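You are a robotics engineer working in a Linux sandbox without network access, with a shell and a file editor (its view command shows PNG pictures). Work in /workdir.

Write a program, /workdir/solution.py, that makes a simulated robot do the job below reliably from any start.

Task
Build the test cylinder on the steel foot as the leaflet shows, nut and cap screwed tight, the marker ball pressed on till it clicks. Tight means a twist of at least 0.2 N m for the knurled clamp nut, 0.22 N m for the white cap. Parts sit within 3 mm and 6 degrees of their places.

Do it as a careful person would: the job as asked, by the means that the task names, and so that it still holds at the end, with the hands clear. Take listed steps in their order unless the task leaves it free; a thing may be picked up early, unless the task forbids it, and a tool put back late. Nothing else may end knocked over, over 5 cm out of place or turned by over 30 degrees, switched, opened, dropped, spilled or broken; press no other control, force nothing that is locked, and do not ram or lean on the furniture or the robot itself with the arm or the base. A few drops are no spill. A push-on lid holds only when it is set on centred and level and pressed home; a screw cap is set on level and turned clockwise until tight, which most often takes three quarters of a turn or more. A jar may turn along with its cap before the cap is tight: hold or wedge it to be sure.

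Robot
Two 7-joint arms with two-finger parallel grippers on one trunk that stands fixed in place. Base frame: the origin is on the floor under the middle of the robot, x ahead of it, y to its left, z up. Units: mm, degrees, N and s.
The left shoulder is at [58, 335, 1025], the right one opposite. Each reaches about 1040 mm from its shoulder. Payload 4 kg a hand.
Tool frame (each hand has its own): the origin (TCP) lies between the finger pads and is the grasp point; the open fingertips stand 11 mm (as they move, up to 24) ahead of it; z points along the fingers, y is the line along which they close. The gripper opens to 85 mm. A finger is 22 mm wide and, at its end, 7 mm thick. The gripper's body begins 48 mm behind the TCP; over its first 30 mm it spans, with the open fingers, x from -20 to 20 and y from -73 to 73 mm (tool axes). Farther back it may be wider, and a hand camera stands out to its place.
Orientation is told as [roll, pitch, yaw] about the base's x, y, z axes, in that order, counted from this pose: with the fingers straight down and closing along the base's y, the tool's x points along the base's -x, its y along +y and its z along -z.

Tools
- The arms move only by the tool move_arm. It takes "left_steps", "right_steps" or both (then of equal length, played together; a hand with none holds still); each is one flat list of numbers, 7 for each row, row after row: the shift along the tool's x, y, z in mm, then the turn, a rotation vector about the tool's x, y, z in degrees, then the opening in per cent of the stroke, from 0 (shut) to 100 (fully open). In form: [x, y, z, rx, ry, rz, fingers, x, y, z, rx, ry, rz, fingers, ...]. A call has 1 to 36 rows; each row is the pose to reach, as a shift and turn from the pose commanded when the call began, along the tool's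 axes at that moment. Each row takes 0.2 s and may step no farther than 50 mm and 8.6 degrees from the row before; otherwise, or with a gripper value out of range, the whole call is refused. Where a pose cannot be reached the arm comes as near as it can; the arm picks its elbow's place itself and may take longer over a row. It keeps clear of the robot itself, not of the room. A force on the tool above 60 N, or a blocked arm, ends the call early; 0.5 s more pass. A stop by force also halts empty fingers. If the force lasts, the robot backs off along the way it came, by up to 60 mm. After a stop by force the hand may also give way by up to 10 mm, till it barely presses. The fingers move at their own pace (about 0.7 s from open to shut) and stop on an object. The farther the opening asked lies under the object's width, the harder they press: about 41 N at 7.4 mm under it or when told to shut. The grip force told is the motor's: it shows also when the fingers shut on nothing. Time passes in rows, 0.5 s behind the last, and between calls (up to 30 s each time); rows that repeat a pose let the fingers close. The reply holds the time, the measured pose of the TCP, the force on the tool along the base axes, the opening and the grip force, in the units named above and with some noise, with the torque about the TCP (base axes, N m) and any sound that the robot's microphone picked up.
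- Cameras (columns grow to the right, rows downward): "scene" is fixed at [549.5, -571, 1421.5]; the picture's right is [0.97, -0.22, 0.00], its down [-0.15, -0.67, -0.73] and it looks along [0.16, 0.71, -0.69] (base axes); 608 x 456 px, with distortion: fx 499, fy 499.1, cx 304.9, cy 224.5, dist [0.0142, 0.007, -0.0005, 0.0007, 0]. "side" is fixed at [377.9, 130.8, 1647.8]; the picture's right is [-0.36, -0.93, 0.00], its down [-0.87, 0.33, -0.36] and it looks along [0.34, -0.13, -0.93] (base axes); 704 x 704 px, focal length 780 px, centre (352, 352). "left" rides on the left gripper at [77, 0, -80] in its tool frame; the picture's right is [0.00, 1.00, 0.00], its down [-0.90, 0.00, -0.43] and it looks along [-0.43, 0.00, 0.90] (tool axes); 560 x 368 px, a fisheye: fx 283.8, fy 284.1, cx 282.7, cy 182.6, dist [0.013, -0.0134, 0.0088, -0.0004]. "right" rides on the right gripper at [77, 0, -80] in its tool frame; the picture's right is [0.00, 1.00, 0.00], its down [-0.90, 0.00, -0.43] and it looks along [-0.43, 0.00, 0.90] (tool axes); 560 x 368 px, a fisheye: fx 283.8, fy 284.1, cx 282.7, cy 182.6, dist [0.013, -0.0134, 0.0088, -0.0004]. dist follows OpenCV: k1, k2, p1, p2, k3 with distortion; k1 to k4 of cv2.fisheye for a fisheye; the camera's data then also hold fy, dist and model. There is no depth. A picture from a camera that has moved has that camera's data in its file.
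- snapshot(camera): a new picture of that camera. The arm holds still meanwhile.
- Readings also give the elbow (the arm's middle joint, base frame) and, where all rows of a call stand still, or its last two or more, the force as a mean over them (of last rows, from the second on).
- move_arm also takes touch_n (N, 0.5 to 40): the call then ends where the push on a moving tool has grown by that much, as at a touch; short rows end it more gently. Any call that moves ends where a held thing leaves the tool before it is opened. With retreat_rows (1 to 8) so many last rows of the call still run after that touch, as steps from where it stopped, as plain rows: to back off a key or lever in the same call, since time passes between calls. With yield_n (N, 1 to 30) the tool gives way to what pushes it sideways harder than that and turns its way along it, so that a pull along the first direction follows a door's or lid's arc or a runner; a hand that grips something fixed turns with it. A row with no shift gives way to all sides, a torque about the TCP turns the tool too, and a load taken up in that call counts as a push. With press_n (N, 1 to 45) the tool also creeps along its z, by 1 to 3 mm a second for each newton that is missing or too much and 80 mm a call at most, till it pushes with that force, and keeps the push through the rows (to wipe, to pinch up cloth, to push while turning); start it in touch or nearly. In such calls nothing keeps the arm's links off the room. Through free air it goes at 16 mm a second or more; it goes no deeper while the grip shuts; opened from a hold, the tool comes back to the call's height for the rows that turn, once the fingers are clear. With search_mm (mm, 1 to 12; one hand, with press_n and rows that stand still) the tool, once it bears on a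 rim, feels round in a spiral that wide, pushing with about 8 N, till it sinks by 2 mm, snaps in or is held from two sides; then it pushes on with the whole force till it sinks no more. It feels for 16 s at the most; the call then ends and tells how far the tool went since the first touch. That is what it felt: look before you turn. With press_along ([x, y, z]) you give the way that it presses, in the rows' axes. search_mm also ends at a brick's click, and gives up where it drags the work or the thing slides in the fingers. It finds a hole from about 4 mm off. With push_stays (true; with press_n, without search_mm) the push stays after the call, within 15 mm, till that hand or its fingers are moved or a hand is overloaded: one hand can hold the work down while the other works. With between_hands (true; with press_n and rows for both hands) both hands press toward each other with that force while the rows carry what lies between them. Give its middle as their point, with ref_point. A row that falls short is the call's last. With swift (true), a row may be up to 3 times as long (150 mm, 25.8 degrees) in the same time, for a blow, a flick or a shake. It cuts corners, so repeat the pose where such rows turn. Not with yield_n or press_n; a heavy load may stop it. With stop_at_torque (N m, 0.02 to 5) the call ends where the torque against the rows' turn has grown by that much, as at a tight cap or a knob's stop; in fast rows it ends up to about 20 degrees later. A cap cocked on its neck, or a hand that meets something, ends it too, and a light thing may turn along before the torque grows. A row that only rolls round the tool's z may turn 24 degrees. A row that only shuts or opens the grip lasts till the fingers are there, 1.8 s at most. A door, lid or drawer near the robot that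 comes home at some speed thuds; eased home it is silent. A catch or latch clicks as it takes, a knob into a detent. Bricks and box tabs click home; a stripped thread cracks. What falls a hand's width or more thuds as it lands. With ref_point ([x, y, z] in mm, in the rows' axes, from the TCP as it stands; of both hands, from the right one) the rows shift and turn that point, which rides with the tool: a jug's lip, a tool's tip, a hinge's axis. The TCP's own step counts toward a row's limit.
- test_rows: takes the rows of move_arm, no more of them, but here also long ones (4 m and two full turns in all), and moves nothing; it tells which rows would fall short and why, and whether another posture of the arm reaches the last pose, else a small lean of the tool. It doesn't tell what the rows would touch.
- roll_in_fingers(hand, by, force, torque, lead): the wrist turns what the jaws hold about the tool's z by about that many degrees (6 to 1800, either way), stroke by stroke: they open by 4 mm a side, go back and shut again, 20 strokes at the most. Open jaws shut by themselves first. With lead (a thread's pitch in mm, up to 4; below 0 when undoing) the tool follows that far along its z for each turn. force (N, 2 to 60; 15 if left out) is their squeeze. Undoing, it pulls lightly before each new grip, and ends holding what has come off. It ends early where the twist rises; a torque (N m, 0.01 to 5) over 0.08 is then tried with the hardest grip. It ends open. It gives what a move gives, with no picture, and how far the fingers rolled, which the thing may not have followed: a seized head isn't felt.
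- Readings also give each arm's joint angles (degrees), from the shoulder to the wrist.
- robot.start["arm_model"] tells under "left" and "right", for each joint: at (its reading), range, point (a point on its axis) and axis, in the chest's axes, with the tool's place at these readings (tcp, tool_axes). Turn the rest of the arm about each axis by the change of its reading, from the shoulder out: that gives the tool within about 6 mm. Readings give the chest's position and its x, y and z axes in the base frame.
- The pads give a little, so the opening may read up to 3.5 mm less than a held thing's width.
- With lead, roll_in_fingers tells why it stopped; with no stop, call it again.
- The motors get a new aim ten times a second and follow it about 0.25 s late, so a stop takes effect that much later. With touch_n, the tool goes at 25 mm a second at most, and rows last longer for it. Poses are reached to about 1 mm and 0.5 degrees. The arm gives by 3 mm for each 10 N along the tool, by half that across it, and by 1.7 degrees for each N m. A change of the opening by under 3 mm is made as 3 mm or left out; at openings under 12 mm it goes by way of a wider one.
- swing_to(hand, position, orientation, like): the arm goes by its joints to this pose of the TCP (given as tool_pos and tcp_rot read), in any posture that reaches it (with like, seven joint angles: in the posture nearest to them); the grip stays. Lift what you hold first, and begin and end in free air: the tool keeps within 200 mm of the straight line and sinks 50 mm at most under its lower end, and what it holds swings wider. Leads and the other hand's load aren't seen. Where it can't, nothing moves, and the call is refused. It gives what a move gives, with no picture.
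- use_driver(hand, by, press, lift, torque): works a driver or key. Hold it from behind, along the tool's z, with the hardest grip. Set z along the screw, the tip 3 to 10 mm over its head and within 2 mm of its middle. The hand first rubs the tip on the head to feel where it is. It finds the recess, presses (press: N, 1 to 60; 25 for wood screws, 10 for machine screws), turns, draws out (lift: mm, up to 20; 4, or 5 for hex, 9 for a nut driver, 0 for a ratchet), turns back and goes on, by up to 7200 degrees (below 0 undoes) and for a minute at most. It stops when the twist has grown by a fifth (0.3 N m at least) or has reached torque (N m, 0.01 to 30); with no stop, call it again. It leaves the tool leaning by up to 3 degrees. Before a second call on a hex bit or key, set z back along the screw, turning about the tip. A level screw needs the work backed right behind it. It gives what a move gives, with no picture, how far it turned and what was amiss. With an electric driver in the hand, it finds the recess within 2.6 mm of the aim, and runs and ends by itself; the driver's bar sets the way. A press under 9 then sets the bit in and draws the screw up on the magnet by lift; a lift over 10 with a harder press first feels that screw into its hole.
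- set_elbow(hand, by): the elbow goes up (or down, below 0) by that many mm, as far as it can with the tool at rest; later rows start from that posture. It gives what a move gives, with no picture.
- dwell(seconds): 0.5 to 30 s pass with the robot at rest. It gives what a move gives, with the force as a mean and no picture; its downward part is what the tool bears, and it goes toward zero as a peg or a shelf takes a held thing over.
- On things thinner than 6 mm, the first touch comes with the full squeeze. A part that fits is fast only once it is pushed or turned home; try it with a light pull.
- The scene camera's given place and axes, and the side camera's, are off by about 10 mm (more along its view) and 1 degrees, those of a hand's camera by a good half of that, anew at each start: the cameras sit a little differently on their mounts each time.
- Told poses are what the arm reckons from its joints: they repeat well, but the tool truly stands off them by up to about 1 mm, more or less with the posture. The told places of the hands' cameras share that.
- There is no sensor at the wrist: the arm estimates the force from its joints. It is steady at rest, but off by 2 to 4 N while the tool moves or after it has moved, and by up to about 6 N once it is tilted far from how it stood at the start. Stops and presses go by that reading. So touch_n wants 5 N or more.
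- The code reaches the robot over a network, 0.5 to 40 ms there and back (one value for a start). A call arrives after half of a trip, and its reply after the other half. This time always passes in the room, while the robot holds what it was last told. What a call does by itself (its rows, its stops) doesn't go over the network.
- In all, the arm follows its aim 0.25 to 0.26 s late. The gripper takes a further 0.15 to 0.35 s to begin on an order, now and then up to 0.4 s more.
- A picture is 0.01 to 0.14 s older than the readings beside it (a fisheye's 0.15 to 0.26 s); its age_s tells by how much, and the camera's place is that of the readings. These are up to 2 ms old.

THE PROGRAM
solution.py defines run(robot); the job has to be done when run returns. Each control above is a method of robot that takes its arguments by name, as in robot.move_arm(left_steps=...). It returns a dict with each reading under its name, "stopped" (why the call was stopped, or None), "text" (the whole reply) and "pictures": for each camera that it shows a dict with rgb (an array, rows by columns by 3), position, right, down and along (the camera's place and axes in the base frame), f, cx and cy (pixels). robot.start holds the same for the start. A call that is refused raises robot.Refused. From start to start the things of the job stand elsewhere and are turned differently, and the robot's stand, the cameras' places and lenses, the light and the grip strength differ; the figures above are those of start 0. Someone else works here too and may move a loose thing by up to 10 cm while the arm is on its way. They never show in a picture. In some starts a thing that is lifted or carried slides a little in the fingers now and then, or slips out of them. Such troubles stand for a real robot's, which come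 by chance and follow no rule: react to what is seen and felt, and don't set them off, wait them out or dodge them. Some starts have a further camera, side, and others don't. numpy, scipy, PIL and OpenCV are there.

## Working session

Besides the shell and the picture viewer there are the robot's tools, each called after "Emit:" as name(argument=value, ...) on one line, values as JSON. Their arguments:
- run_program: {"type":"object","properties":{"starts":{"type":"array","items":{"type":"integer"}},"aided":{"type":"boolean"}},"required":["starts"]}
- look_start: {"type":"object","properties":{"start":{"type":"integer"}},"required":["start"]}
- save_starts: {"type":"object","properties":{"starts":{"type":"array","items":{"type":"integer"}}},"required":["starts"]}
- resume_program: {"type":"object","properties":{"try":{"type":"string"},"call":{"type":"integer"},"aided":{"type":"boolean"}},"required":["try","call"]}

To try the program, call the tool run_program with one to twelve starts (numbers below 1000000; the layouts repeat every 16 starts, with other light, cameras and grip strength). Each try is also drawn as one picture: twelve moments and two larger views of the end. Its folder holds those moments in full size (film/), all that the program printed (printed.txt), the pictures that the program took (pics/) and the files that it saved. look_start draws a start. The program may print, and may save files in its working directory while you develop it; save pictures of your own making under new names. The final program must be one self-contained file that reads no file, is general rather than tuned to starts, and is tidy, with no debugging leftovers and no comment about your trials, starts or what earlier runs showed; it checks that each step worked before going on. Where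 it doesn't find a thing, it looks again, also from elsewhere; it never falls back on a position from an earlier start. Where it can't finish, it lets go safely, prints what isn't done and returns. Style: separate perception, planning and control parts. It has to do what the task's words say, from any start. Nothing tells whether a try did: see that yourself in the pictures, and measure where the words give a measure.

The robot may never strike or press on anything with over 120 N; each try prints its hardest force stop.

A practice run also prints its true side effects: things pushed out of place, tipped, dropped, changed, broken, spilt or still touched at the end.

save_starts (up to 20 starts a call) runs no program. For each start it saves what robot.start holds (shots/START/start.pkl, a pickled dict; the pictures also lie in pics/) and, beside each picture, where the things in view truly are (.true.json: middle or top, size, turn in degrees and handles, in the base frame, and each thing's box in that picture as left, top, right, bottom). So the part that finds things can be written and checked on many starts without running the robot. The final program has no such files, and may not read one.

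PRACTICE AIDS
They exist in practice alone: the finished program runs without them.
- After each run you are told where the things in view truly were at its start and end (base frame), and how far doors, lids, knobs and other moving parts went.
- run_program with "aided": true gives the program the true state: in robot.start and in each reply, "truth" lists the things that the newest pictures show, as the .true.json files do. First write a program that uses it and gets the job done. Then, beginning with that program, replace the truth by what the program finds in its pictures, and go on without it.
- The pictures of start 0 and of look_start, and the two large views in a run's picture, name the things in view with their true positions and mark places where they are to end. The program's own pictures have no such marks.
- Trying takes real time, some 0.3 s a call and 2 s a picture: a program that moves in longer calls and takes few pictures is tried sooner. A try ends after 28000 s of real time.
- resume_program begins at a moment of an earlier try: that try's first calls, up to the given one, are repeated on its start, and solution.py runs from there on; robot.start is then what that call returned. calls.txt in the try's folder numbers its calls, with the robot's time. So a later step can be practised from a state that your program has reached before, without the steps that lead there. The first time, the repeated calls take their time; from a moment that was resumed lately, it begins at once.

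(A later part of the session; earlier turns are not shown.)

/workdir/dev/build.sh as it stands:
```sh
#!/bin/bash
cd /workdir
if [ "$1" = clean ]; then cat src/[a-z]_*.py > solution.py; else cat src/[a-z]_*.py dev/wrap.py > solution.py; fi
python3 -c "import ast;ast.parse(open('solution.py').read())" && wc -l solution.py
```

```bash
cd /workdir && cat src/f_arms.py && cat src/a_head.py
```

```text
# ======================================================================================
# Control
# ======================================================================================

class Trouble(Exception):
    """A step didn't work."""


class Slipped(Trouble):
    """The fingers lost what they held."""


class FellShort(Trouble):
    """An arm couldn't reach a pose."""


class Arm:
    """One arm: its readings, its moves and its camera."""

    def __init__(self, rig, side):
        self.rig, self.side = rig, side
        chest = Pose(np.array(rig.reply["chest position"]), np.transpose(rig.reply["chest axes"]))
        self.reach = Reach(side, chest.to_base(rig.reply["arm_model"][side]["point"][1]))
        self.mount = None           # the camera's pose in the tool frame, once it is calibrated
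        self.opening = FULL_OPENING
        self.held_width = None
        self.aim = self.pose        # rows count from the commanded pose, which no reading tells

    def read(self, name):
        return self.rig.reply[f"{self.side}_{name}"]

    @property
    def pose(self):
        axes = Rotation.from_euler("xyz", self.read("tcp_rot"), degrees=True).as_matrix() @ np.diag([-1.0, 1.0, -1.0])
        return Pose(np.array(self.read("tool_pos")), axes)

    @property
    def winding(self):
        """How far the wrist is wound clockwise from the middle of its range."""
        joints = self.read("joint angles")
        return SIDES[self.side] * (joints[6] + joints[4] * np.cos(np.radians(joints[5])))

    def is_twisted(self, limit):
        """Whether the upper arm leans back, or a joint that rolls a link stands beyond a limit."""
        joints = self.read("joint angles")
        return joints[1] < -25 or max(map(abs, joints[::2])) > limit

    def swing_toward(self, goal):
        """The change of heading that leads to a goal and leaves the wrist least wound."""
        direct = wrap(facing(goal.axes) - facing(self.aim.axes))
        by_shoulder = self.reach.bearing(goal.place) - self.reach.bearing(self.aim.place)
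        return min((direct, direct - 360, direct + 360),
                   key=lambda swing: abs(self.winding - swing + by_shoulder) + abs(swing) / 20)

    def row(self, pose):
        return [*self.aim.to_own(pose.place), *rotvec_of(self.aim.axes.T @ pose.axes), self.opening / 0.85]

    def is_at(self, goal, shift=4.0, angle=3.0):
        return (np.linalg.norm(self.pose.place - goal.place) < shift
                and np.linalg.norm(rotvec_of(self.pose.axes.T @ goal.axes)) < angle)

    def note_arrival(self, goal, touched):
        """Updates the estimate of the commanded pose after rows that led to `goal`."""
        way, miss = goal.place - self.aim.place, self.pose.place - goal.place
        if touched:
            self.aim = goal.shifted(unit(way) * (miss @ unit(way)))
        elif self.rig.reply["stopped"] or not self.is_at(goal):
            self.aim = self.pose
        else:
            trust = min(0.15 + np.linalg.norm(way) / 400, 0.7)
            self.aim = Pose(goal.place + trust * miss, goal.axes @ turn(0.3 * rotvec_of(goal.axes.T @ self.pose.axes)))

    def follow(self, poses, settle=0, touch=None):
        """Moves through poses that lie a row apart. Returns whether it ended at a touch."""
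        poses = list(poses) + [poses[-1]] * settle
        options = {"touch_n": touch} if touch else {}
        while poses:
            count = 1
            while count < min(len(poses), 36) and np.linalg.norm(self.row(poses[count])[3:6]) < 150:
                count += 1
            stopped = self.rig.move({self: [self.row(pose) for pose in poses[:count]]}, **options)
            touched = bool(touch and stopped and "as was asked" in stopped)
            self.note_arrival(poses[count - 1], touched)
            self.check_load(stopped and not touched)
            if touched:
                return True
            if stopped:
                raise Trouble(f"the {self.side} arm was stopped: {stopped}")
            if not self.is_at(poses[count - 1], 4.0 if "out of reach" in self.rig.reply["text"] else 25.0, 6.0):
                raise FellShort(f"the {self.side} arm fell short of a pose")
            poses = poses[count:]
        return False

    def check_load(self, wait):
        if self.held_width and wait:
            self.rig.move({self: [self.row(self.aim)] * 3})
        if self.held_width and self.read("width") < self.held_width - 5:
            self.held_width = None
            raise Slipped(f"the part slipped from the {self.side} hand")

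    def straight(self, goal, step=30.0, settle=0, touch=None):
        swing = wrap(facing(goal.axes) - facing(self.aim.axes))
        return self.follow(between(self.aim, goal, swing, step), settle, touch)

    def rise(self, by):
        self.straight(self.aim.shifted(by * UP))

    def feel_down(self, goal, force=7.0):
        """Goes slowly to a pose below. Returns whether it met something on the way."""
        return self.straight(goal, 5.0 if force < 10 else 3.0, touch=force)

    def shove(self, by):
        """Shifts the commanded pose, which the hand need not follow as it bears on something."""
        goal = self.aim.shifted(by)
        stopped = self.rig.move({self: [self.row(goal)]})
        self.aim = self.pose if stopped else goal
        self.check_load(stopped)

    def bear_down(self, depths, forces):
        """Pushes down, steering against the arm's sideways give, till it clicks, the force is the most allowed
        at that depth or the hand no longer follows. Then it takes the load off. Returns whether it clicked."""
        start, unloaded = self.pose.place, self.read("force")[2]
        for _ in range(30):
            self.shove((start - self.pose.place) * (1, 1, 0) - 2.0 * UP)
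            allowed = np.interp(start[2] - self.pose.place[2], depths, forces)
            if ("snap" in self.rig.reply["text"] or self.read("force")[2] - unloaded > allowed
                    or not self.is_at(self.aim, 30.0, 20.0)):
                break
        heard = self.rig.reply["text"]
        self.shove(self.pose.place - self.aim.place)
        return "snap" in heard + self.rig.reply["text"]

    def grip(self, opening):
        self.opening, self.held_width = opening, None
        self.rig.move({self: [self.row(self.aim)]})

    def roll(self, angle, sink=0.0, step=24.0):
        """Turns the hand clockwise about its own axis while it sinks along it."""
        count = int(abs(angle) / step) + 1
        shares = np.arange(1, count + 1) / count
        stopped = self.rig.move({self: [[0, 0, sink * s, 0, 0, angle * s, self.opening / 0.85] for s in shares]})
        goal = self.aim.times(Pose(sink * UP, turn(angle * UP)))
        self.aim = goal if not stopped and self.is_at(goal, 6.0, 8.0) else self.pose
        if stopped and "left the tool" not in stopped:      # fingers that slip round a part report that, too
            raise Trouble(f"the {self.side} arm was stopped: {stopped}")

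    def twist(self, torque, pitch):
        """Screws on, for one turn at most, till the wrist feels this torque. Returns whether it did."""
        self.rig.reply = self.rig.robot.roll_in_fingers(hand=self.side, by=360, torque=torque, lead=pitch)
        self.aim, self.opening = self.pose, self.read("width")
        return "rose to the torque" in (self.rig.reply["stopped"] or "")

    def unwind(self, goal):
        """Swings the arm to a pose high over the table, in the posture that leaves the wrist the most room."""
        sign = SIDES[self.side]
        like = [-sign * self.reach.bearing(goal.place), 40, 0, 90, 0, 20, 0]
        angles = Rotation.from_matrix(goal.axes @ np.diag([-1.0, 1.0, -1.0])).as_euler("xyz", degrees=True)
        try:
            self.rig.reply = self.rig.robot.swing_to(hand=self.side, position=goal.place.tolist(),
                                                     orientation=angles.tolist(), like=like)
        except self.rig.robot.Refused:
            return
        self.aim = self.pose
        self.check_load(False)

    def picture(self):
        return self.rig.robot.snapshot(camera=self.side)["pictures"][self.side]

    def look(self):
        return View(self.picture(), self.side, self.pose, self.read("width"), self.mount)


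class Rig:
    """The robot with its two arms and its latest readings."""

    def __init__(self, robot):
        self.robot, self.reply = robot, robot.start
        self.arms = {side: Arm(self, side) for side in SIDES}

    def other(self, arm):
        return next(other for other in self.arms.values() if other is not arm)

    def move(self, rows, **options):
        """Plays each arm's rows. Returns why the call was stopped, or None."""
        steps = {f"{arm.side}_steps": [round(float(x), 3) for row in own for x in row] for arm, own in rows.items()}
        self.reply = self.robot.move_arm(**steps, **options)
        return self.reply["stopped"]

    def move_both(self, goals):
        """Moves both hands straight to their goals at once, and lets them come to rest."""
        ways = {arm: between(arm.aim, goal, arm.swing_toward(goal), 45.0) for arm, goal in goals.items()}
        count = max(map(len, ways.values())) + 1
        stopped = self.move({arm: [arm.row(pose) for pose in way + way[-1:] * (count - len(way))]
                             for arm, way in ways.items()})
        for arm, goal in goals.items():
            arm.note_arrival(goal, False)
        if stopped:
            raise Trouble(f"the arms were stopped: {stopped}")


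"""Builds the test cylinder on its steel foot.

The file has four parts: the kit's and the hand's geometry, perception (pictures to poses),
planning (poses to grasps and ways) and control (the arms, and the steps of the job).
Lengths are in mm and angles in degrees, in the robot's base frame unless said otherwise.
"""
from contextlib import contextmanager, suppress
from dataclasses import dataclass
from functools import lru_cache
from itertools import islice, product

import cv2
import numpy as np
from scipy.ndimage import maximum_filter1d
from scipy.optimize import least_squares, linear_sum_assignment
from scipy.spatial.transform import Rotation

# ======================================================================================
# Geometry
# ======================================================================================

UP = np.array([0.0, 0.0, 1.0])
SIDES = {"left": 1, "right": -1}
NOMINAL_TABLE = 740.0           # only seeds the calibration, which measures the table's height


def unit(v):
    return np.asarray(v, float) / np.linalg.norm(v)


def level(heading):
    """The level unit vector with this heading."""
    return np.array([np.cos(np.radians(heading)), np.sin(np.radians(heading)), 0.0])


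def heading_of(v):
    return float(np.degrees(np.arctan2(v[1], v[0])))


def wrap(angle):
    return (angle + 180.0) % 360.0 - 180.0


def turn(rotvec):
    return Rotation.from_rotvec(rotvec, degrees=True).as_matrix()


def rotvec_of(matrix):
    return Rotation.from_matrix(matrix).as_rotvec(degrees=True)


def angle_between(a, b):
    return float(np.degrees(np.arctan2(np.linalg.norm(np.cross(a, b)), np.dot(a, b))))


def lean(heading, tilt):
    """Tool axes with the fingers `tilt` off straight down toward `heading`, the camera on top."""
    c, s = np.cos(np.radians(tilt)), np.sin(np.radians(tilt))
    x, z = c * level(heading) + s * UP, s * level(heading) - c * UP
    return np.column_stack([x, np.cross(z, x), z])


def facing(axes):
    """The heading of a tool whose fingers close along a level line."""
    return heading_of(axes[:, 1]) + 90.0


def axes_about(axis):
    """Some right-handed axes whose z is `axis`."""
    x = unit(np.cross(UP if abs(axis[2]) < 0.9 else [0.0, 1.0, 0.0], axis))
    return np.column_stack([x, np.cross(axis, x), axis])


@dataclass(frozen=True)
class Pose:
    """A place and a set of axes (the columns of `axes`)."""
    place: np.ndarray
    axes: np.ndarray

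    def to_base(self, points):
        return np.asarray(points, float) @ self.axes.T + self.place

    def to_own(self, points):
        return (np.asarray(points, float) - self.place) @ self.axes

    def shifted(self, by):
        return Pose(self.place + by, self.axes)

    def times(self, other):
        return Pose(self.to_base(other.place), self.axes @ other.axes)

    def inverse(self):
        return Pose(-self.place @ self.axes, self.axes.T)


def standing(x, y, z):
    """The pose of an upright part. A part's z is its axis, its origin the middle of its underside."""
    return Pose(np.array([x, y, z], float), np.eye(3))


@dataclass(frozen=True)
class Shape:
    """A solid of revolution: cylinders (radius, bottom, top), a bore and a sphere (radius, centre)."""
    tiers: tuple
    bore: float = 0.0
    sphere: tuple = ()

    @property
    def radius(self):
        return max([tier[0] for tier in self.tiers] + list(self.sphere[:1]))

    @property
    def height(self):
        return max([tier[2] for tier in self.tiers] + [sum(self.sphere)])

    def raised(self, by):
        return tuple((r, low + by, high + by) for r, low, high in self.tiers)


@dataclass(frozen=True)
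class Thread:
    pitch: float
    travel: float               # from resting on the thread's start to seated
    grip_height: float          # where the fingertips take it to turn it
    twist: float                # the N m that the wrist has to feel
    overrun: tuple              # how far the hand turns on after that: with a weak grip, with a strong one


@dataclass(frozen=True)
class Kind:
    name: str
    shape: Shape
    hue: str                    # the colour class of its pixels
    shade: tuple                # its top's brightness over the table's: least, most
    grip_height: float = 2.0    # where the low corner of the pads takes it
    stances: tuple = (90, 0)    # how its axis rises when it is at rest: as laid out, and after a fall
    support: float = 0.5        # the share of its outline that shows as edges, at least
    thread: Thread = None

    @property
    def width(self):
        return 2 * self.shape.radius

    @property
    def reversible(self):
        return len(self.shape.tiers) == 1 and not self.shape.sphere


def ring(diameter, height):
    return Shape(((diameter / 2, 0.0, height),), bore=4.5)


ANY_SHADE = (0.0, 9.0)
FOOT = Kind("steel foot", Shape(((26.0, 0.0, 18.0), (21.5, 18.0, 26.0), (4.0, 26.0, 132.0), (2.5, 132.0, 153.0))),
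            "plain", (0.6, 9.0), grip_height=3.0, stances=(90,), support=0.4)
BRASS = Kind("brass weight", ring(38, 15), "yellow", ANY_SHADE)
WHITE = Kind("white spacer", ring(28, 20), "plain", (1.1, 9.0))
RED = Kind("red damper", ring(38, 14), "red", ANY_SHADE)
BLUE = Kind("blue logger", ring(38, 20), "blue", ANY_SHADE)
BLACK = Kind("black spacer", ring(24, 15), "plain", (0.0, 0.55))
# The fingers slip on the nut long before its thread suffers, and it gains a little while they do.
NUT = Kind("knurled clamp nut", Shape(((9.0, 0.0, 5.0), (13.0, 5.0, 15.0)), bore=4.2), "plain", (0.6, 9.0),
           stances=(90, 0, 39, -90), thread=Thread(1.25, 7.3, 5.0, twist=0.21, overrun=(1300, 200)))
SLEEVE = Kind("wooden sleeve", Shape(((26.0, 0.0, 136.0),), bore=22.0), "yellow", ANY_SHADE, grip_height=108.0)
CAP = Kind("white cap", Shape(((21.5, 0.0, 7.0), (26.0, 7.0, 22.0), (3.0, 22.0, 30.0))), "plain", (1.1, 9.0),
           grip_height=8.0, stances=(90, 0, -71), thread=Thread(0.8, 3.2, 9.0, twist=0.3, overrun=(20, 20)))
BALL = Kind("marker ball", Shape(((9.0, 0.0, 10.0),), sphere=(12.5, 22.5)), "plain", (0.6, 1.3),
            stances=(9, 90), support=0.35)
KINDS = (FOOT, BRASS, WHITE, RED, BLUE, BLACK, NUT, SLEEVE, CAP, BALL)

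# The leaflet's steps: each part, and how high over the foot's underside it ends.
LEAFLET = ((FOOT, 0), (BRASS, 26), (WHITE, 41), (RED, 61), (BLUE, 75), (BLACK, 95), (BRASS, 110),
           (NUT, 125), (SLEEVE, 18), (CAP, 147), (BALL, 169))
SHANK = 122.0       # up to this height the foot's rod is smooth

FULL_OPENING = 85.0


def fingertip(width):
    """How far the fingertips stand ahead of the TCP at this opening; the fingers swing on an arc."""
    return 24.2 - 57.15 * (1 - np.sqrt(1 - ((width / 2 - 6) / 57.15) ** 2))


def finger_boxes(width):
    """Both fingers as boxes (x range, y range, z range) in the tool frame."""
    tip, y = fingertip(width), width / 2
    return [box for s in (1, -1) for box in (
        ((-11, 11), (s * y, s * (y + 8)), (tip - 38, tip)),
        ((-8, 8), (s * y, s * (y + 12)), (tip - 30, tip - 14)),
        ((-13.5, 13.5), (s * y, s * (y + 17)), (tip - 44, tip - 30)),
        ((-13.5, 13.5), (s * y, s * (y + 32)), (-75, tip - 44)),
        ((-20, 20), (s * y, s * (y + 14)), (-75, tip - 40)))]


def box_surface(box, step):
    grid = np.stack(np.meshgrid(*[np.linspace(a, b, int(abs(b - a) / step) + 2) for a, b in box],
                                indexing="ij"), -1)
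    outer = np.ones(grid.shape[:3], bool)
    outer[1:-1, 1:-1, 1:-1] = False
    return grid[outer]
```

```bash
cd /workdir && dev/build.sh clean && grep -n -i -E "truth|debug|trial|open\(|pickle|imwrite|\.save|TODO|earlier run" solution.py; python3 -m pyflakes solution.py 2>&1 | head; awk 'length>120' solution.py | wc -l; cp solution.py /tmp/solution_clean_b.py; rm -rf /tmp/src_034; cp -r src /tmp/src_034; md5sum solution.py
```

```text
2024 solution.py
python3.13: No module named pyflakes
0
4dad40c82d0453e97a178d1eb6b03525  solution.py
```

Emit:
run_program(starts=[400,401,402,403,404,405,406,407])

```text
start 400: the program ran to its end; ended at 633 s after 349 calls; force stops 0; side effects: none; picture: runs/034_start400/film.png
truly, at the start (base frame, mm): steel foot middle [648.0, 148.0, 817.0], turned 130.0 degrees; brass weight middle [729.0, 7.0, 747.0], turned -65.0 degrees; white spacer middle [660.0, 62.0, 750.0], turned 167.0 degrees; red damper middle [757.0, 97.0, 747.0], turned -140.0 degrees; blue logger middle [631.0, -37.0, 750.0], turned -18.0 degrees; black spacer middle [595.0, 46.0, 747.0], turned -153.0 degrees; brass weight middle [743.0, -109.0, 747.0], turned -175.0 degrees; wooden sleeve middle [885.0, 80.0, 808.0], turned -164.0 degrees; knurled clamp nut middle [670.0, -102.0, 747.0], turned -149.0 degrees; white cap middle [681.0, 273.0, 755.0], turned 77.0 degrees; marker ball middle [655.0, -231.0, 752.0], turned -47.0 degrees
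truly, at the end (base frame, mm): steel foot middle [648.0, 151.0, 817.0], turned 126.0 degrees; brass weight middle [648.0, 151.0, 857.0], turned -64.0 degrees; white spacer middle [648.0, 151.0, 791.0], turned 175.0 degrees; red damper middle [648.0, 151.0, 808.0], turned -139.0 degrees; blue logger middle [648.0, 151.0, 825.0], turned -15.0 degrees; black spacer middle [648.0, 151.0, 842.0], turned -159.0 degrees; brass weight middle [648.0, 151.0, 773.0], turned -158.0 degrees; wooden sleeve middle [648.0, 151.0, 826.0], turned -168.0 degrees; knurled clamp nut middle [648.0, 151.0, 872.0], turned -161.0 degrees; white cap middle [648.0, 151.0, 902.0], turned 12.0 degrees; marker ball middle [648.0, 151.0, 927.0], turned -144.0 degrees; processor module middle [595.0, -605.0, 749.0], turned -90.0 degrees; sensor board middle [580.0, -690.0, 747.0], turned -96.0 degrees
The test cylinder is built.

start 401: the program ran to its end; ended at 594 s after 340 calls; force stops 0; side effects: none; picture: runs/034_start401/film.png
truly, at the start (base frame, mm): steel foot middle [650.0, 67.0, 817.0], turned -101.0 degrees; brass weight middle [605.0, 181.0, 747.0], turned 46.0 degrees; white spacer middle [658.0, -33.0, 750.0], turned -115.0 degrees; red damper middle [703.0, -164.0, 747.0], turned 65.0 degrees; blue logger middle [857.0, 26.0, 750.0], turned 1.0 degrees; black spacer middle [732.0, 295.0, 747.0], turned -46.0 degrees; brass weight middle [618.0, -91.0, 747.0], turned -87.0 degrees; wooden sleeve middle [749.0, -411.0, 808.0], turned -25.0 degrees; knurled clamp nut middle [764.0, 174.0, 747.0], turned -112.0 degrees; white cap middle [601.0, 382.0, 755.0], turned 73.0 degrees; marker ball middle [648.0, 247.0, 752.0], turned 121.0 degrees
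truly, at the end (base frame, mm): steel foot middle [650.0, 67.0, 817.0], turned -103.0 degrees; brass weight middle [650.0, 67.0, 857.0], turned 31.0 degrees; white spacer middle [649.0, 67.0, 791.0], turned -110.0 degrees; red damper middle [650.0, 67.0, 808.0], turned 82.0 degrees; blue logger middle [649.0, 67.0, 825.0], turned 7.0 degrees; black spacer middle [650.0, 67.0, 842.0], turned -72.0 degrees; brass weight middle [649.0, 67.0, 773.0], turned -78.0 degrees; wooden sleeve middle [650.0, 67.0, 826.0], turned 16.0 degrees; knurled clamp nut middle [650.0, 67.0, 872.0], turned -143.0 degrees; white cap middle [650.0, 67.0, 902.0], turned 13.0 degrees; marker ball middle [650.0, 67.0, 927.0], turned 165.0 degrees; processor module middle [595.0, -655.0, 749.0], turned -90.0 degrees; sensor board middle [580.0, -740.0, 747.0], turned -96.0 degrees
The test cylinder is built.

start 402: the program ran to its end; ended at 674 s after 373 calls; force stops 0; side effects: none; picture: runs/034_start402/film.png
truly, at the start (base frame, mm): steel foot middle [674.0, 436.0, 817.0], turned 11.0 degrees; brass weight middle [689.0, 78.0, 747.0], turned -154.0 degrees; white spacer middle [610.0, -18.0, 750.0], turned -69.0 degrees; red damper middle [761.0, 133.0, 747.0], turned -73.0 degrees; blue logger middle [771.0, 324.0, 750.0], turned -57.0 degrees; black spacer middle [745.0, 470.0, 747.0], turned 120.0 degrees; brass weight middle [808.0, 71.0, 747.0], turned -180.0 degrees; wooden sleeve middle [636.0, -172.0, 808.0], turned -177.0 degrees; knurled clamp nut middle [605.0, 74.0, 747.0], turned 177.0 degrees; white cap middle [594.0, 424.0, 755.0], turned 105.0 degrees; marker ball middle [642.0, 158.0, 752.0], turned 155.0 degrees
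truly, at the end (base frame, mm): steel foot middle [674.0, 437.0, 817.0], turned 14.0 degrees; brass weight middle [674.0, 438.0, 773.0], turned -166.0 degrees; white spacer middle [674.0, 438.0, 791.0], turned -10.0 degrees; red damper middle [674.0, 438.0, 808.0], turned -2.0 degrees; blue logger middle [674.0, 437.0, 825.0], turned -33.0 degrees; black spacer middle [675.0, 437.0, 842.0], turned -168.0 degrees; brass weight middle [675.0, 437.0, 857.0], turned -138.0 degrees; wooden sleeve middle [674.0, 438.0, 826.0], turned -125.0 degrees; knurled clamp nut middle [674.0, 437.0, 872.0], turned -173.0 degrees; white cap middle [674.0, 437.0, 902.0], turned 162.0 degrees; marker ball middle [674.0, 437.0, 927.0], turned 164.0 degrees; sensor board middle [580.0, -590.0, 747.0], turned -96.0 degrees; processor module middle [595.0, -505.0, 749.0], turned -90.0 degrees
The test cylinder is built.

start 403: the program ran to its end; ended at 665 s after 351 calls; force stops 0; side effects: none; picture: runs/034_start403/film.png
truly, at the start (base frame, mm): steel foot middle [591.0, -80.0, 817.0], turned -153.0 degrees; brass weight middle [634.0, 336.0, 747.0], turned -131.0 degrees; white spacer middle [716.0, 181.0, 750.0], turned 46.0 degrees; red damper middle [715.0, -99.0, 747.0], turned 38.0 degrees; blue logger middle [725.0, 348.0, 750.0], turned -170.0 degrees; black spacer middle [764.0, 99.0, 747.0], turned 103.0 degrees; brass weight middle [772.0, -301.0, 747.0], turned -172.0 degrees; wooden sleeve middle [652.0, -229.0, 808.0], turned 174.0 degrees; knurled clamp nut middle [784.0, 166.0, 747.0], turned -179.0 degrees; white cap middle [716.0, 249.0, 755.0], turned 69.0 degrees; marker ball middle [661.0, 36.0, 752.0], turned 104.0 degrees
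truly, at the end (base frame, mm): steel foot middle [591.0, -79.0, 817.0], turned -155.0 degrees; brass weight middle [590.0, -79.0, 773.0], turned -174.0 degrees; white spacer middle [591.0, -79.0, 791.0], turned 4.0 degrees; red damper middle [591.0, -79.0, 808.0], turned 28.0 degrees; blue logger middle [591.0, -79.0, 825.0], turned 141.0 degrees; black spacer middle [591.0, -80.0, 842.0], turned 75.0 degrees; brass weight middle [591.0, -79.0, 857.0], turned -175.0 degrees; wooden sleeve middle [591.0, -79.0, 826.0], turned 178.0 degrees; knurled clamp nut middle [591.0, -79.0, 872.0], turned 131.0 degrees; white cap middle [591.0, -79.0, 902.0], turned 0.0 degrees; marker ball middle [591.0, -79.0, 927.0], turned 144.0 degrees; processor module middle [595.0, -605.0, 749.0], turned -90.0 degrees; sensor board middle [580.0, -690.0, 747.0], turned -96.0 degrees
The test cylinder is built.

start 404: the program ran to its end; ended at 631 s after 349 calls; force stops 0; side effects: none; picture: runs/034_start404/film.png
truly, at the start (base frame, mm): steel foot middle [560.0, 176.0, 817.0], turned -35.0 degrees; brass weight middle [658.0, -102.0, 747.0], turned -65.0 degrees; white spacer middle [540.0, -383.0, 750.0], turned -128.0 degrees; red damper middle [656.0, 86.0, 747.0], turned -90.0 degrees; blue logger middle [859.0, 101.0, 750.0], turned 179.0 degrees; black spacer middle [590.0, 295.0, 747.0], turned 80.0 degrees; brass weight middle [782.0, -227.0, 747.0], turned 75.0 degrees; wooden sleeve middle [783.0, 34.0, 808.0], turned -128.0 degrees; knurled clamp nut middle [609.0, -170.0, 747.0], turned -15.0 degrees; white cap middle [715.0, 243.0, 755.0], turned -120.0 degrees; marker ball middle [647.0, 4.0, 752.0], turned -71.0 degrees
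truly, at the end (base frame, mm): steel foot middle [559.0, 178.0, 817.0], turned -34.0 degrees; brass weight middle [559.0, 177.0, 857.0], turned -78.0 degrees; red damper middle [559.0, 178.0, 808.0], turned -35.0 degrees; blue logger middle [559.0, 178.0, 825.0], turned -175.0 degrees; black spacer middle [559.0, 178.0, 842.0], turned 13.0 degrees; brass weight middle [559.0, 178.0, 773.0], turned 113.0 degrees; wooden sleeve middle [559.0, 178.0, 826.0], turned -109.0 degrees; knurled clamp nut middle [559.0, 178.0, 872.0], turned -42.0 degrees; white cap middle [559.0, 178.0, 902.0], turned 154.0 degrees; marker ball middle [559.0, 178.0, 927.0], turned -136.0 degrees; processor module middle [595.0, -655.0, 749.0], turned -90.0 degrees; sensor board middle [580.0, -740.0, 747.0], turned -96.0 degrees
white cap: the part slipped from the right hand
The test cylinder is built.

start 405: the program ran to its end; ended at 629 s after 343 calls; force stops 0; side effects: none; picture: runs/034_start405/film.png
truly, at the start (base frame, mm): steel foot middle [686.0, 58.0, 817.0], turned 101.0 degrees; brass weight middle [688.0, 253.0, 747.0], turned 115.0 degrees; white spacer middle [719.0, -158.0, 750.0], turned 152.0 degrees; red damper middle [613.0, -131.0, 747.0], turned 57.0 degrees; blue logger middle [865.0, 89.0, 750.0], turned 65.0 degrees; black spacer middle [604.0, 326.0, 747.0], turned -138.0 degrees; brass weight middle [684.0, -93.0, 747.0], turned 121.0 degrees; wooden sleeve middle [701.0, -285.0, 808.0], turned 137.0 degrees; knurled clamp nut middle [661.0, 144.0, 747.0], turned -47.0 degrees; white cap middle [838.0, -78.0, 755.0], turned 51.0 degrees; marker ball middle [752.0, -214.0, 752.0], turned 24.0 degrees
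truly, at the end (base frame, mm): steel foot middle [686.0, 59.0, 817.0], turned 102.0 degrees; brass weight middle [687.0, 59.0, 773.0], turned 97.0 degrees; white spacer middle [687.0, 59.0, 791.0], turned 141.0 degrees; red damper middle [687.0, 59.0, 808.0], turned 69.0 degrees; blue logger middle [687.0, 59.0, 825.0], turned 53.0 degrees; black spacer middle [686.0, 59.0, 842.0], turned -153.0 degrees; brass weight middle [687.0, 59.0, 857.0], turned 123.0 degrees; wooden sleeve middle [686.0, 58.0, 826.0], turned 164.0 degrees; knurled clamp nut middle [686.0, 59.0, 872.0], turned -99.0 degrees; white cap middle [686.0, 59.0, 902.0], turned 18.0 degrees; marker ball middle [686.0, 59.0, 927.0], turned -151.0 degrees; processor module middle [595.0, -705.0, 749.0], turned -90.0 degrees; sensor board middle [580.0, -790.0, 747.0], turned -96.0 degrees
The test cylinder is built.

start 406: the program ran to its end; ended at 556 s after 326 calls; force stops 0; side effects: none; picture: runs/034_start406/film.png
truly, at the start (base frame, mm): steel foot middle [586.0, -45.0, 817.0], turned 31.0 degrees; brass weight middle [676.0, 81.0, 747.0], turned 144.0 degrees; white spacer middle [753.0, -211.0, 750.0], turned 66.0 degrees; red damper middle [786.0, 62.0, 747.0], turned 165.0 degrees; blue logger middle [732.0, 149.0, 750.0], turned 9.0 degrees; black spacer middle [690.0, 304.0, 747.0], turned 154.0 degrees; brass weight middle [636.0, 143.0, 747.0], turned 95.0 degrees; wooden sleeve middle [596.0, -150.0, 808.0], turned 144.0 degrees; knurled clamp nut middle [587.0, 257.0, 747.0], turned -22.0 degrees; white cap middle [836.0, 226.0, 755.0], turned -126.0 degrees; marker ball middle [649.0, 223.0, 752.0], turned 42.0 degrees
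truly, at the end (base frame, mm): steel foot middle [588.0, -49.0, 817.0], turned 30.0 degrees; brass weight middle [587.0, -49.0, 857.0], turned 128.0 degrees; white spacer middle [588.0, -49.0, 791.0], turned 83.0 degrees; red damper middle [588.0, -49.0, 808.0], turned 148.0 degrees; blue logger middle [588.0, -49.0, 825.0], turned -22.0 degrees; black spacer middle [588.0, -49.0, 842.0], turned 133.0 degrees; brass weight middle [588.0, -49.0, 773.0], turned 69.0 degrees; wooden sleeve middle [588.0, -49.0, 826.0], turned 158.0 degrees; knurled clamp nut middle [588.0, -49.0, 872.0], turned -59.0 degrees; white cap middle [588.0, -49.0, 902.0], turned 162.0 degrees; marker ball middle [588.0, -49.0, 927.0], turned 141.0 degrees; processor module middle [595.0, -605.0, 749.0], turned -90.0 degrees; sensor board middle [580.0, -690.0, 747.0], turned -96.0 degrees
The test cylinder is built.

start 407: the program ran to its end; ended at 594 s after 342 calls; force stops 0; side effects: none; picture: runs/034_start407/film.png
truly, at the start (base frame, mm): steel foot middle [668.0, 198.0, 817.0], turned -98.0 degrees; brass weight middle [558.0, 360.0, 747.0], turned -112.0 degrees; white spacer middle [658.0, -135.0, 750.0], turned 122.0 degrees; red damper middle [693.0, -203.0, 747.0], turned -46.0 degrees; blue logger middle [554.0, 25.0, 750.0], turned -7.0 degrees; black spacer middle [758.0, 297.0, 747.0], turned -146.0 degrees; brass weight middle [664.0, 11.0, 747.0], turned 124.0 degrees; wooden sleeve middle [781.0, -101.0, 808.0], turned -134.0 degrees; knurled clamp nut middle [555.0, -57.0, 747.0], turned 166.0 degrees; white cap middle [771.0, -4.0, 755.0], turned 130.0 degrees; marker ball middle [695.0, -319.0, 752.0], turned -33.0 degrees
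truly, at the end (base frame, mm): steel foot middle [668.0, 200.0, 817.0], turned -99.0 degrees; white spacer middle [668.0, 200.0, 791.0], turned 141.0 degrees; red damper middle [668.0, 200.0, 808.0], turned -19.0 degrees; blue logger middle [668.0, 200.0, 825.0], turned -5.0 degrees; black spacer middle [668.0, 200.0, 842.0], turned -165.0 degrees; brass weight middle [669.0, 199.0, 773.0], turned 134.0 degrees; wooden sleeve middle [668.0, 199.0, 826.0], turned -111.0 degrees; knurled clamp nut middle [668.0, 200.0, 872.0], turned 162.0 degrees; white cap middle [668.0, 200.0, 902.0], turned 107.0 degrees; marker ball middle [668.0, 200.0, 927.0], turned -137.0 degrees; processor module middle [595.0, -605.0, 749.0], turned -90.0 degrees; sensor board middle [580.0, -690.0, 747.0], turned -96.0 degrees
The test cylinder is built.
```

View /workdir/runs/034_start407/film.png

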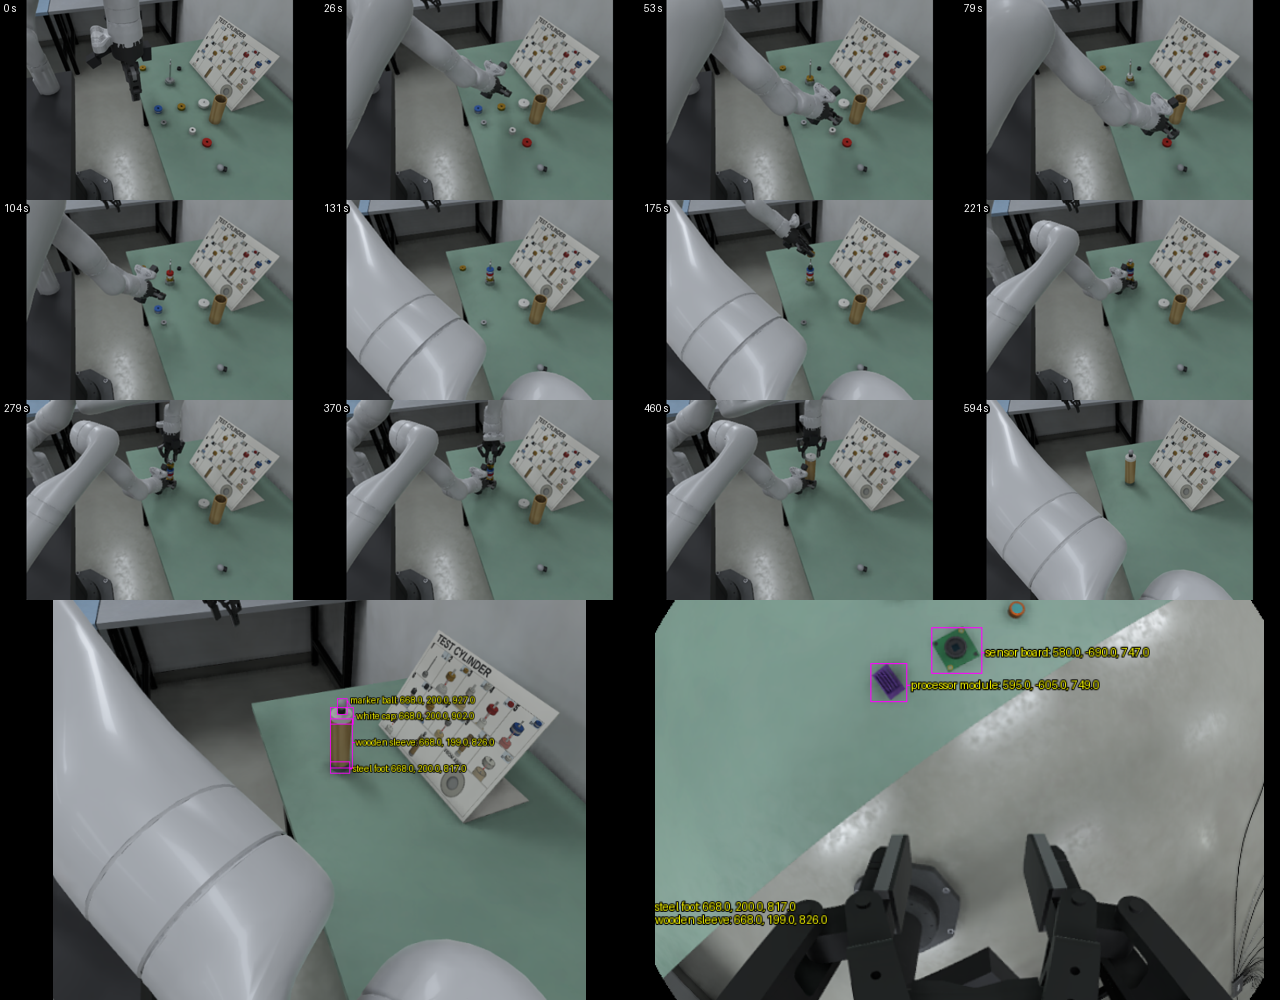

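```bash
cd /workdir && for s in 404 407; do ls runs/034_start$s/pics | grep -c png; grep -n -E "roll_in_fingers" runs/034_start$s/calls.txt | cut -c1-120; done; ls runs/034_start407/pics | grep png | tr '\n' ' '
```

```text
78
198:198 338.0 s roll_in_fingers
302:302 560.5 s roll_in_fingers
75
205:205 349.5 s roll_in_fingers
296:296 536.8 s roll_in_fingers
000_left.png 000_right.png 000_scene.png 000_side.png 002_left.png 003_right.png 006_left.png 007_right.png 009_left.png 010_right.png 013_left.png 014_right.png 016_left.png 017_right.png 019_left.png 020_right.png 025_right.png 027_right.png 034_right.png 038_right.png 045_right.png 048_right.png 050_right.png 057_right.png 061_right.png 068_right.png 071_right.png 073_right.png 080_right.png 084_right.png 091_right.png 094_right.png 096_right.png 103_right.png 106_right.png 114_right.png 118_left.png 120_left.png 124_left.png 126_left.png 128_left.png 135_left.png 138_left.png 145_left.png 147_left.png 150_left.png 156_left.png 160_left.png 166_left.png 169_left.png 171_left.png 178_left.png 181_left.png 187_left.png 191_right.png 199_left.png 259_right.png 261_right.png 263_right.png 270_right.png 273_right.png 279_right.png 282_right.png 284_right.png 290_right.png 293_right.png 299_right.png 301_right.png 309_left.png 352_right.png 354_right.png 356_right.png 363_right.png 366_right.png 385_right.png 
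```

Emit:
run_program(starts=[408,409,410,411,412,413,414,415])

```text
start 408: the program ran to its end; ended at 632 s after 340 calls; force stops 0; side effects: none; picture: runs/035_start408/film.png
truly, at the start (base frame, mm): steel foot middle [601.0, -89.0, 817.0], turned 175.0 degrees; brass weight middle [763.0, 107.0, 747.0], turned 127.0 degrees; white spacer middle [792.0, -63.0, 750.0], turned -157.0 degrees; red damper middle [716.0, 27.0, 747.0], turned 137.0 degrees; blue logger middle [597.0, 37.0, 750.0], turned 155.0 degrees; black spacer middle [732.0, 179.0, 747.0], turned -124.0 degrees; brass weight middle [541.0, -164.0, 747.0], turned -18.0 degrees; wooden sleeve middle [779.0, -170.0, 808.0], turned 79.0 degrees; knurled clamp nut middle [597.0, 117.0, 747.0], turned 128.0 degrees; white cap middle [660.0, 338.0, 755.0], turned 39.0 degrees; marker ball middle [673.0, -162.0, 752.0], turned 63.0 degrees
truly, at the end (base frame, mm): steel foot middle [598.0, -87.0, 817.0], turned 170.0 degrees; brass weight middle [598.0, -87.0, 773.0], turned 112.0 degrees; white spacer middle [598.0, -87.0, 791.0], turned -132.0 degrees; red damper middle [598.0, -87.0, 808.0], turned 129.0 degrees; blue logger middle [598.0, -87.0, 825.0], turned 133.0 degrees; black spacer middle [598.0, -88.0, 842.0], turned -151.0 degrees; brass weight middle [598.0, -88.0, 857.0], turned 1.0 degrees; wooden sleeve middle [598.0, -88.0, 826.0], turned 72.0 degrees; knurled clamp nut middle [598.0, -87.0, 872.0], turned 71.0 degrees; white cap middle [598.0, -87.0, 902.0], turned -61.0 degrees; marker ball middle [598.0, -87.0, 927.0], turned -131.0 degrees; processor module middle [595.0, -705.0, 749.0], turned -90.0 degrees; sensor board middle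 [580.0, -790.0, 747.0], turned -96.0 degrees
The test cylinder is built.

start 409: the program ran to its end; ended at 653 s after 363 calls; force stops 0; side effects: none; picture: runs/035_start409/film.png
truly, at the start (base frame, mm): steel foot middle [590.0, 249.0, 817.0], turned 56.0 degrees; brass weight middle [774.0, 22.0, 747.0], turned -158.0 degrees; white spacer middle [603.0, 5.0, 750.0], turned -103.0 degrees; red damper middle [771.0, -202.0, 747.0], turned 113.0 degrees; blue logger middle [706.0, 164.0, 750.0], turned 38.0 degrees; black spacer middle [738.0, -63.0, 747.0], turned -104.0 degrees; brass weight middle [576.0, -197.0, 747.0], turned 67.0 degrees; wooden sleeve middle [850.0, -27.0, 808.0], turned 34.0 degrees; knurled clamp nut middle [700.0, 70.0, 747.0], turned -159.0 degrees; white cap middle [674.0, -33.0, 755.0], turned -21.0 degrees; marker ball middle [588.0, -76.0, 752.0], turned 116.0 degrees
truly, at the end (base frame, mm): steel foot middle [591.0, 247.0, 817.0], turned 58.0 degrees; brass weight middle [591.0, 247.0, 773.0], turned -160.0 degrees; white spacer middle [591.0, 247.0, 791.0], turned -107.0 degrees; red damper middle [591.0, 247.0, 808.0], turned 112.0 degrees; blue logger middle [591.0, 247.0, 825.0], turned 8.0 degrees; black spacer middle [591.0, 247.0, 842.0], turned -113.0 degrees; brass weight middle [591.0, 247.0, 857.0], turned 71.0 degrees; wooden sleeve middle [591.0, 247.0, 826.0], turned 61.0 degrees; knurled clamp nut middle [591.0, 247.0, 872.0], turned 165.0 degrees; white cap middle [591.0, 247.0, 902.0], turned -9.0 degrees; marker ball middle [591.0, 247.0, 927.0], turned -136.0 degrees; processor module middle [595.0, -705.0, 749.0], turned -90.0 degrees; sensor board middle [580.0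, -790.0, 747.0], turned -96.0 degrees
The test cylinder is built.

start 410: the program ran to its end; ended at 657 s after 379 calls; force stops 0; side effects: none; picture: runs/035_start410/film.png
truly, at the start (base frame, mm): steel foot middle [659.0, -50.0, 817.0], turned -57.0 degrees; brass weight middle [828.0, 373.0, 747.0], turned -65.0 degrees; white spacer middle [621.0, -230.0, 750.0], turned -22.0 degrees; red damper middle [658.0, 39.0, 747.0], turned -70.0 degrees; blue logger middle [596.0, 118.0, 750.0], turned 160.0 degrees; black spacer middle [849.0, 289.0, 747.0], turned -141.0 degrees; brass weight middle [584.0, 20.0, 747.0], turned -72.0 degrees; wooden sleeve middle [746.0, -44.0, 808.0], turned 169.0 degrees; knurled clamp nut middle [720.0, 317.0, 747.0], turned 2.0 degrees; white cap middle [722.0, 212.0, 755.0], turned 150.0 degrees; marker ball middle [631.0, -143.0, 752.0], turned -46.0 degrees
truly, at the end (base frame, mm): steel foot middle [661.0, -49.0, 817.0], turned -57.0 degrees; brass weight middle [662.0, -49.0, 857.0], turned -110.0 degrees; white spacer middle [661.0, -48.0, 791.0], turned -11.0 degrees; red damper middle [662.0, -49.0, 808.0], turned -45.0 degrees; blue logger middle [661.0, -48.0, 825.0], turned 139.0 degrees; black spacer middle [662.0, -49.0, 842.0], turned -178.0 degrees; brass weight middle [661.0, -49.0, 773.0], turned -82.0 degrees; wooden sleeve middle [661.0, -49.0, 826.0], turned 158.0 degrees; knurled clamp nut middle [661.0, -49.0, 872.0], turned -63.0 degrees; white cap middle [661.0, -49.0, 902.0], turned 81.0 degrees; marker ball middle [661.0, -49.0, 927.0], turned -151.0 degrees; sensor board middle [580.0, -640.0, 747.0], turned -96.0 degrees; processor module middle [595.0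, -555.0, 749.0], turned -90.0 degrees
The test cylinder is built.

start 411: the program ran to its end; ended at 715 s after 347 calls; force stops 0; side effects: none; picture: runs/035_start411/film.png
truly, at the start (base frame, mm): steel foot middle [722.0, -134.0, 817.0], turned -98.0 degrees; brass weight middle [681.0, 153.0, 747.0], turned 140.0 degrees; white spacer middle [783.0, -334.0, 750.0], turned -103.0 degrees; red damper middle [570.0, -238.0, 747.0], turned -85.0 degrees; blue logger middle [767.0, 41.0, 750.0], turned -167.0 degrees; black spacer middle [556.0, 296.0, 747.0], turned -43.0 degrees; brass weight middle [653.0, -226.0, 747.0], turned 121.0 degrees; wooden sleeve middle [747.0, -229.0, 808.0], turned -178.0 degrees; knurled clamp nut middle [626.0, -70.0, 747.0], turned -46.0 degrees; white cap middle [765.0, 275.0, 755.0], turned -109.0 degrees; marker ball middle [706.0, 6.0, 752.0], turned -83.0 degrees
truly, at the end (base frame, mm): steel foot middle [720.0, -135.0, 817.0], turned -93.0 degrees; brass weight middle [719.0, -135.0, 773.0], turned 123.0 degrees; white spacer middle [719.0, -135.0, 791.0], turned -87.0 degrees; red damper middle [720.0, -135.0, 808.0], turned -62.0 degrees; blue logger middle [720.0, -135.0, 825.0], turned 168.0 degrees; black spacer middle [719.0, -134.0, 842.0], turned -86.0 degrees; brass weight middle [720.0, -134.0, 857.0], turned 114.0 degrees; wooden sleeve middle [719.0, -135.0, 826.0], turned -168.0 degrees; knurled clamp nut middle [720.0, -135.0, 872.0], turned -88.0 degrees; white cap middle [720.0, -135.0, 902.0], turned 174.0 degrees; marker ball middle [720.0, -135.0, 927.0], turned 146.0 degrees; processor module middle [595.0, -705.0, 749.0], turned -90.0 degrees; sensor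 board middle [580.0, -790.0, 747.0], turned -96.0 degrees
The test cylinder is built.

start 412: the program ran to its end; ended at 632 s after 334 calls; force stops 0; side effects: none; picture: runs/035_start412/film.png
truly, at the start (base frame, mm): steel foot middle [614.0, 54.0, 817.0], turned -94.0 degrees; brass weight middle [661.0, 139.0, 747.0], turned 141.0 degrees; white spacer middle [650.0, -78.0, 750.0], turned -162.0 degrees; red damper middle [814.0, -385.0, 747.0], turned 161.0 degrees; blue logger middle [753.0, 258.0, 750.0], turned 36.0 degrees; black spacer middle [666.0, 273.0, 747.0], turned 167.0 degrees; brass weight middle [750.0, -286.0, 747.0], turned -103.0 degrees; wooden sleeve middle [639.0, -175.0, 808.0], turned -155.0 degrees; knurled clamp nut middle [627.0, 324.0, 747.0], turned 79.0 degrees; white cap middle [714.0, 49.0, 755.0], turned 54.0 degrees; marker ball middle [566.0, 176.0, 752.0], turned -129.0 degrees
truly, at the end (base frame, mm): steel foot middle [613.0, 54.0, 817.0], turned -91.0 degrees; brass weight middle [613.0, 54.0, 773.0], turned 170.0 degrees; white spacer middle [613.0, 54.0, 791.0], turned -154.0 degrees; red damper middle [613.0, 55.0, 808.0], turned -162.0 degrees; blue logger middle [614.0, 54.0, 825.0], turned 28.0 degrees; black spacer middle [613.0, 54.0, 842.0], turned 153.0 degrees; brass weight middle [613.0, 55.0, 857.0], turned -77.0 degrees; wooden sleeve middle [614.0, 54.0, 826.0], turned -134.0 degrees; knurled clamp nut middle [613.0, 54.0, 872.0], turned 27.0 degrees; white cap middle [613.0, 54.0, 902.0], turned -48.0 degrees; marker ball middle [613.0, 54.0, 927.0], turned 135.0 degrees; processor module middle [595.0, -655.0, 749.0], turned -90.0 degrees; sensor board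 middle [580.0, -740.0, 747.0], turned -96.0 degrees
The test cylinder is built.

start 413: the program ran to its end; ended at 601 s after 332 calls; force stops 0; side effects: none; picture: runs/035_start413/film.png
truly, at the start (base frame, mm): steel foot middle [562.0, 81.0, 817.0], turned -169.0 degrees; brass weight middle [715.0, 192.0, 747.0], turned 54.0 degrees; white spacer middle [705.0, 66.0, 750.0], turned 159.0 degrees; red damper middle [679.0, -80.0, 747.0], turned -31.0 degrees; blue logger middle [721.0, 273.0, 750.0], turned -54.0 degrees; black spacer middle [780.0, 417.0, 747.0], turned 116.0 degrees; brass weight middle [557.0, -131.0, 747.0], turned 25.0 degrees; wooden sleeve middle [749.0, -107.0, 808.0], turned 88.0 degrees; knurled clamp nut middle [810.0, 104.0, 747.0], turned -123.0 degrees; white cap middle [593.0, 316.0, 755.0], turned 11.0 degrees; marker ball middle [597.0, 248.0, 752.0], turned -12.0 degrees
truly, at the end (base frame, mm): steel foot middle [561.0, 82.0, 817.0], turned -173.0 degrees; brass weight middle [561.0, 82.0, 773.0], turned 34.0 degrees; white spacer middle [561.0, 82.0, 791.0], turned 160.0 degrees; red damper middle [561.0, 82.0, 808.0], turned -15.0 degrees; blue logger middle [561.0, 82.0, 825.0], turned -66.0 degrees; black spacer middle [561.0, 82.0, 842.0], turned 58.0 degrees; brass weight middle [561.0, 82.0, 857.0], turned 13.0 degrees; wooden sleeve middle [561.0, 82.0, 826.0], turned 109.0 degrees; knurled clamp nut middle [561.0, 82.0, 872.0], turned 160.0 degrees; white cap middle [561.0, 82.0, 902.0], turned -77.0 degrees; marker ball middle [561.0, 82.0, 927.0], turned 113.0 degrees; sensor board middle [580.0, -590.0, 747.0], turned -96.0 degrees; processor module middle [595.0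, -505.0, 749.0], turned -90.0 degrees
The test cylinder is built.

start 414: the program ran to its end; ended at 717 s after 379 calls; force stops 0; side effects: none; picture: runs/035_start414/film.png
truly, at the start (base frame, mm): steel foot middle [633.0, 445.0, 817.0], turned 114.0 degrees; brass weight middle [757.0, 385.0, 747.0], turned -147.0 degrees; white spacer middle [621.0, 129.0, 750.0], turned -133.0 degrees; red damper middle [799.0, 245.0, 747.0], turned -129.0 degrees; blue logger middle [673.0, 192.0, 750.0], turned 77.0 degrees; black spacer middle [605.0, 191.0, 747.0], turned -106.0 degrees; brass weight middle [706.0, -94.0, 747.0], turned 116.0 degrees; wooden sleeve middle [872.0, -28.0, 808.0], turned -2.0 degrees; knurled clamp nut middle [539.0, 79.0, 747.0], turned -77.0 degrees; white cap middle [829.0, 126.0, 755.0], turned -77.0 degrees; marker ball middle [657.0, 268.0, 752.0], turned 102.0 degrees
truly, at the end (base frame, mm): steel foot middle [634.0, 446.0, 817.0], turned 111.0 degrees; brass weight middle [634.0, 446.0, 773.0], turned -146.0 degrees; white spacer middle [634.0, 446.0, 791.0], turned -147.0 degrees; red damper middle [634.0, 446.0, 808.0], turned -122.0 degrees; blue logger middle [634.0, 446.0, 825.0], turned 60.0 degrees; black spacer middle [634.0, 446.0, 842.0], turned -95.0 degrees; brass weight middle [634.0, 446.0, 857.0], turned 143.0 degrees; wooden sleeve middle [634.0, 446.0, 826.0], turned 40.0 degrees; knurled clamp nut middle [634.0, 446.0, 872.0], turned -71.0 degrees; white cap middle [634.0, 446.0, 902.0], turned -103.0 degrees; marker ball middle [634.0, 446.0, 927.0], turned -144.0 degrees; sensor board middle [580.0, -640.0, 747.0], turned -96.0 degrees; processor module middle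 [595.0, -555.0, 749.0], turned -90.0 degrees
knurled clamp nut: the part slipped from the left hand
The test cylinder is built.

start 415: the program ran to its end; ended at 592 s after 354 calls; force stops 0; side effects: none; picture: runs/035_start415/film.png
truly, at the start (base frame, mm): steel foot middle [551.0, 262.0, 817.0], turned -7.0 degrees; brass weight middle [681.0, 173.0, 747.0], turned 34.0 degrees; white spacer middle [704.0, -21.0, 750.0], turned 17.0 degrees; red damper middle [868.0, -57.0, 747.0], turned -119.0 degrees; blue logger middle [590.0, 392.0, 750.0], turned 34.0 degrees; black spacer middle [690.0, 380.0, 747.0], turned -6.0 degrees; brass weight middle [588.0, 75.0, 747.0], turned 94.0 degrees; wooden sleeve middle [717.0, -115.0, 808.0], turned 73.0 degrees; knurled clamp nut middle [588.0, 184.0, 747.0], turned 122.0 degrees; white cap middle [798.0, 33.0, 755.0], turned 91.0 degrees; marker ball middle [592.0, -68.0, 752.0], turned 172.0 degrees; processor module middle [595.0, -555.0, 749.0], turned -90.0 degrees; sensor board middle [580.0, -640.0, 747.0], turned -96.0 degrees
truly, at the end (base frame, mm): steel foot middle [551.0, 264.0, 817.0], turned -6.0 degrees; brass weight middle [551.0, 263.0, 857.0], turned -7.0 degrees; white spacer middle [551.0, 264.0, 791.0], turned 72.0 degrees; red damper middle [551.0, 264.0, 808.0], turned -55.0 degrees; blue logger middle [551.0, 264.0, 825.0], turned 38.0 degrees; black spacer middle [551.0, 263.0, 842.0], turned -58.0 degrees; brass weight middle [550.0, 263.0, 773.0], turned 108.0 degrees; wooden sleeve middle [550.0, 263.0, 826.0], turned 108.0 degrees; knurled clamp nut middle [551.0, 264.0, 872.0], turned 100.0 degrees; white cap middle [551.0, 264.0, 902.0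], turned 64.0 degrees; marker ball middle [551.0, 264.0, 927.0], turned 33.0 degrees; sensor board middle [580.0, -640.0, 747.0], turned -96.0 degrees; processor module middle [595.0, -555.0, 749.0], turned -90.0 degrees
wooden sleeve: the part slipped from the right hand
marker ball: the part slipped from the right hand
The test cylinder is built.
```

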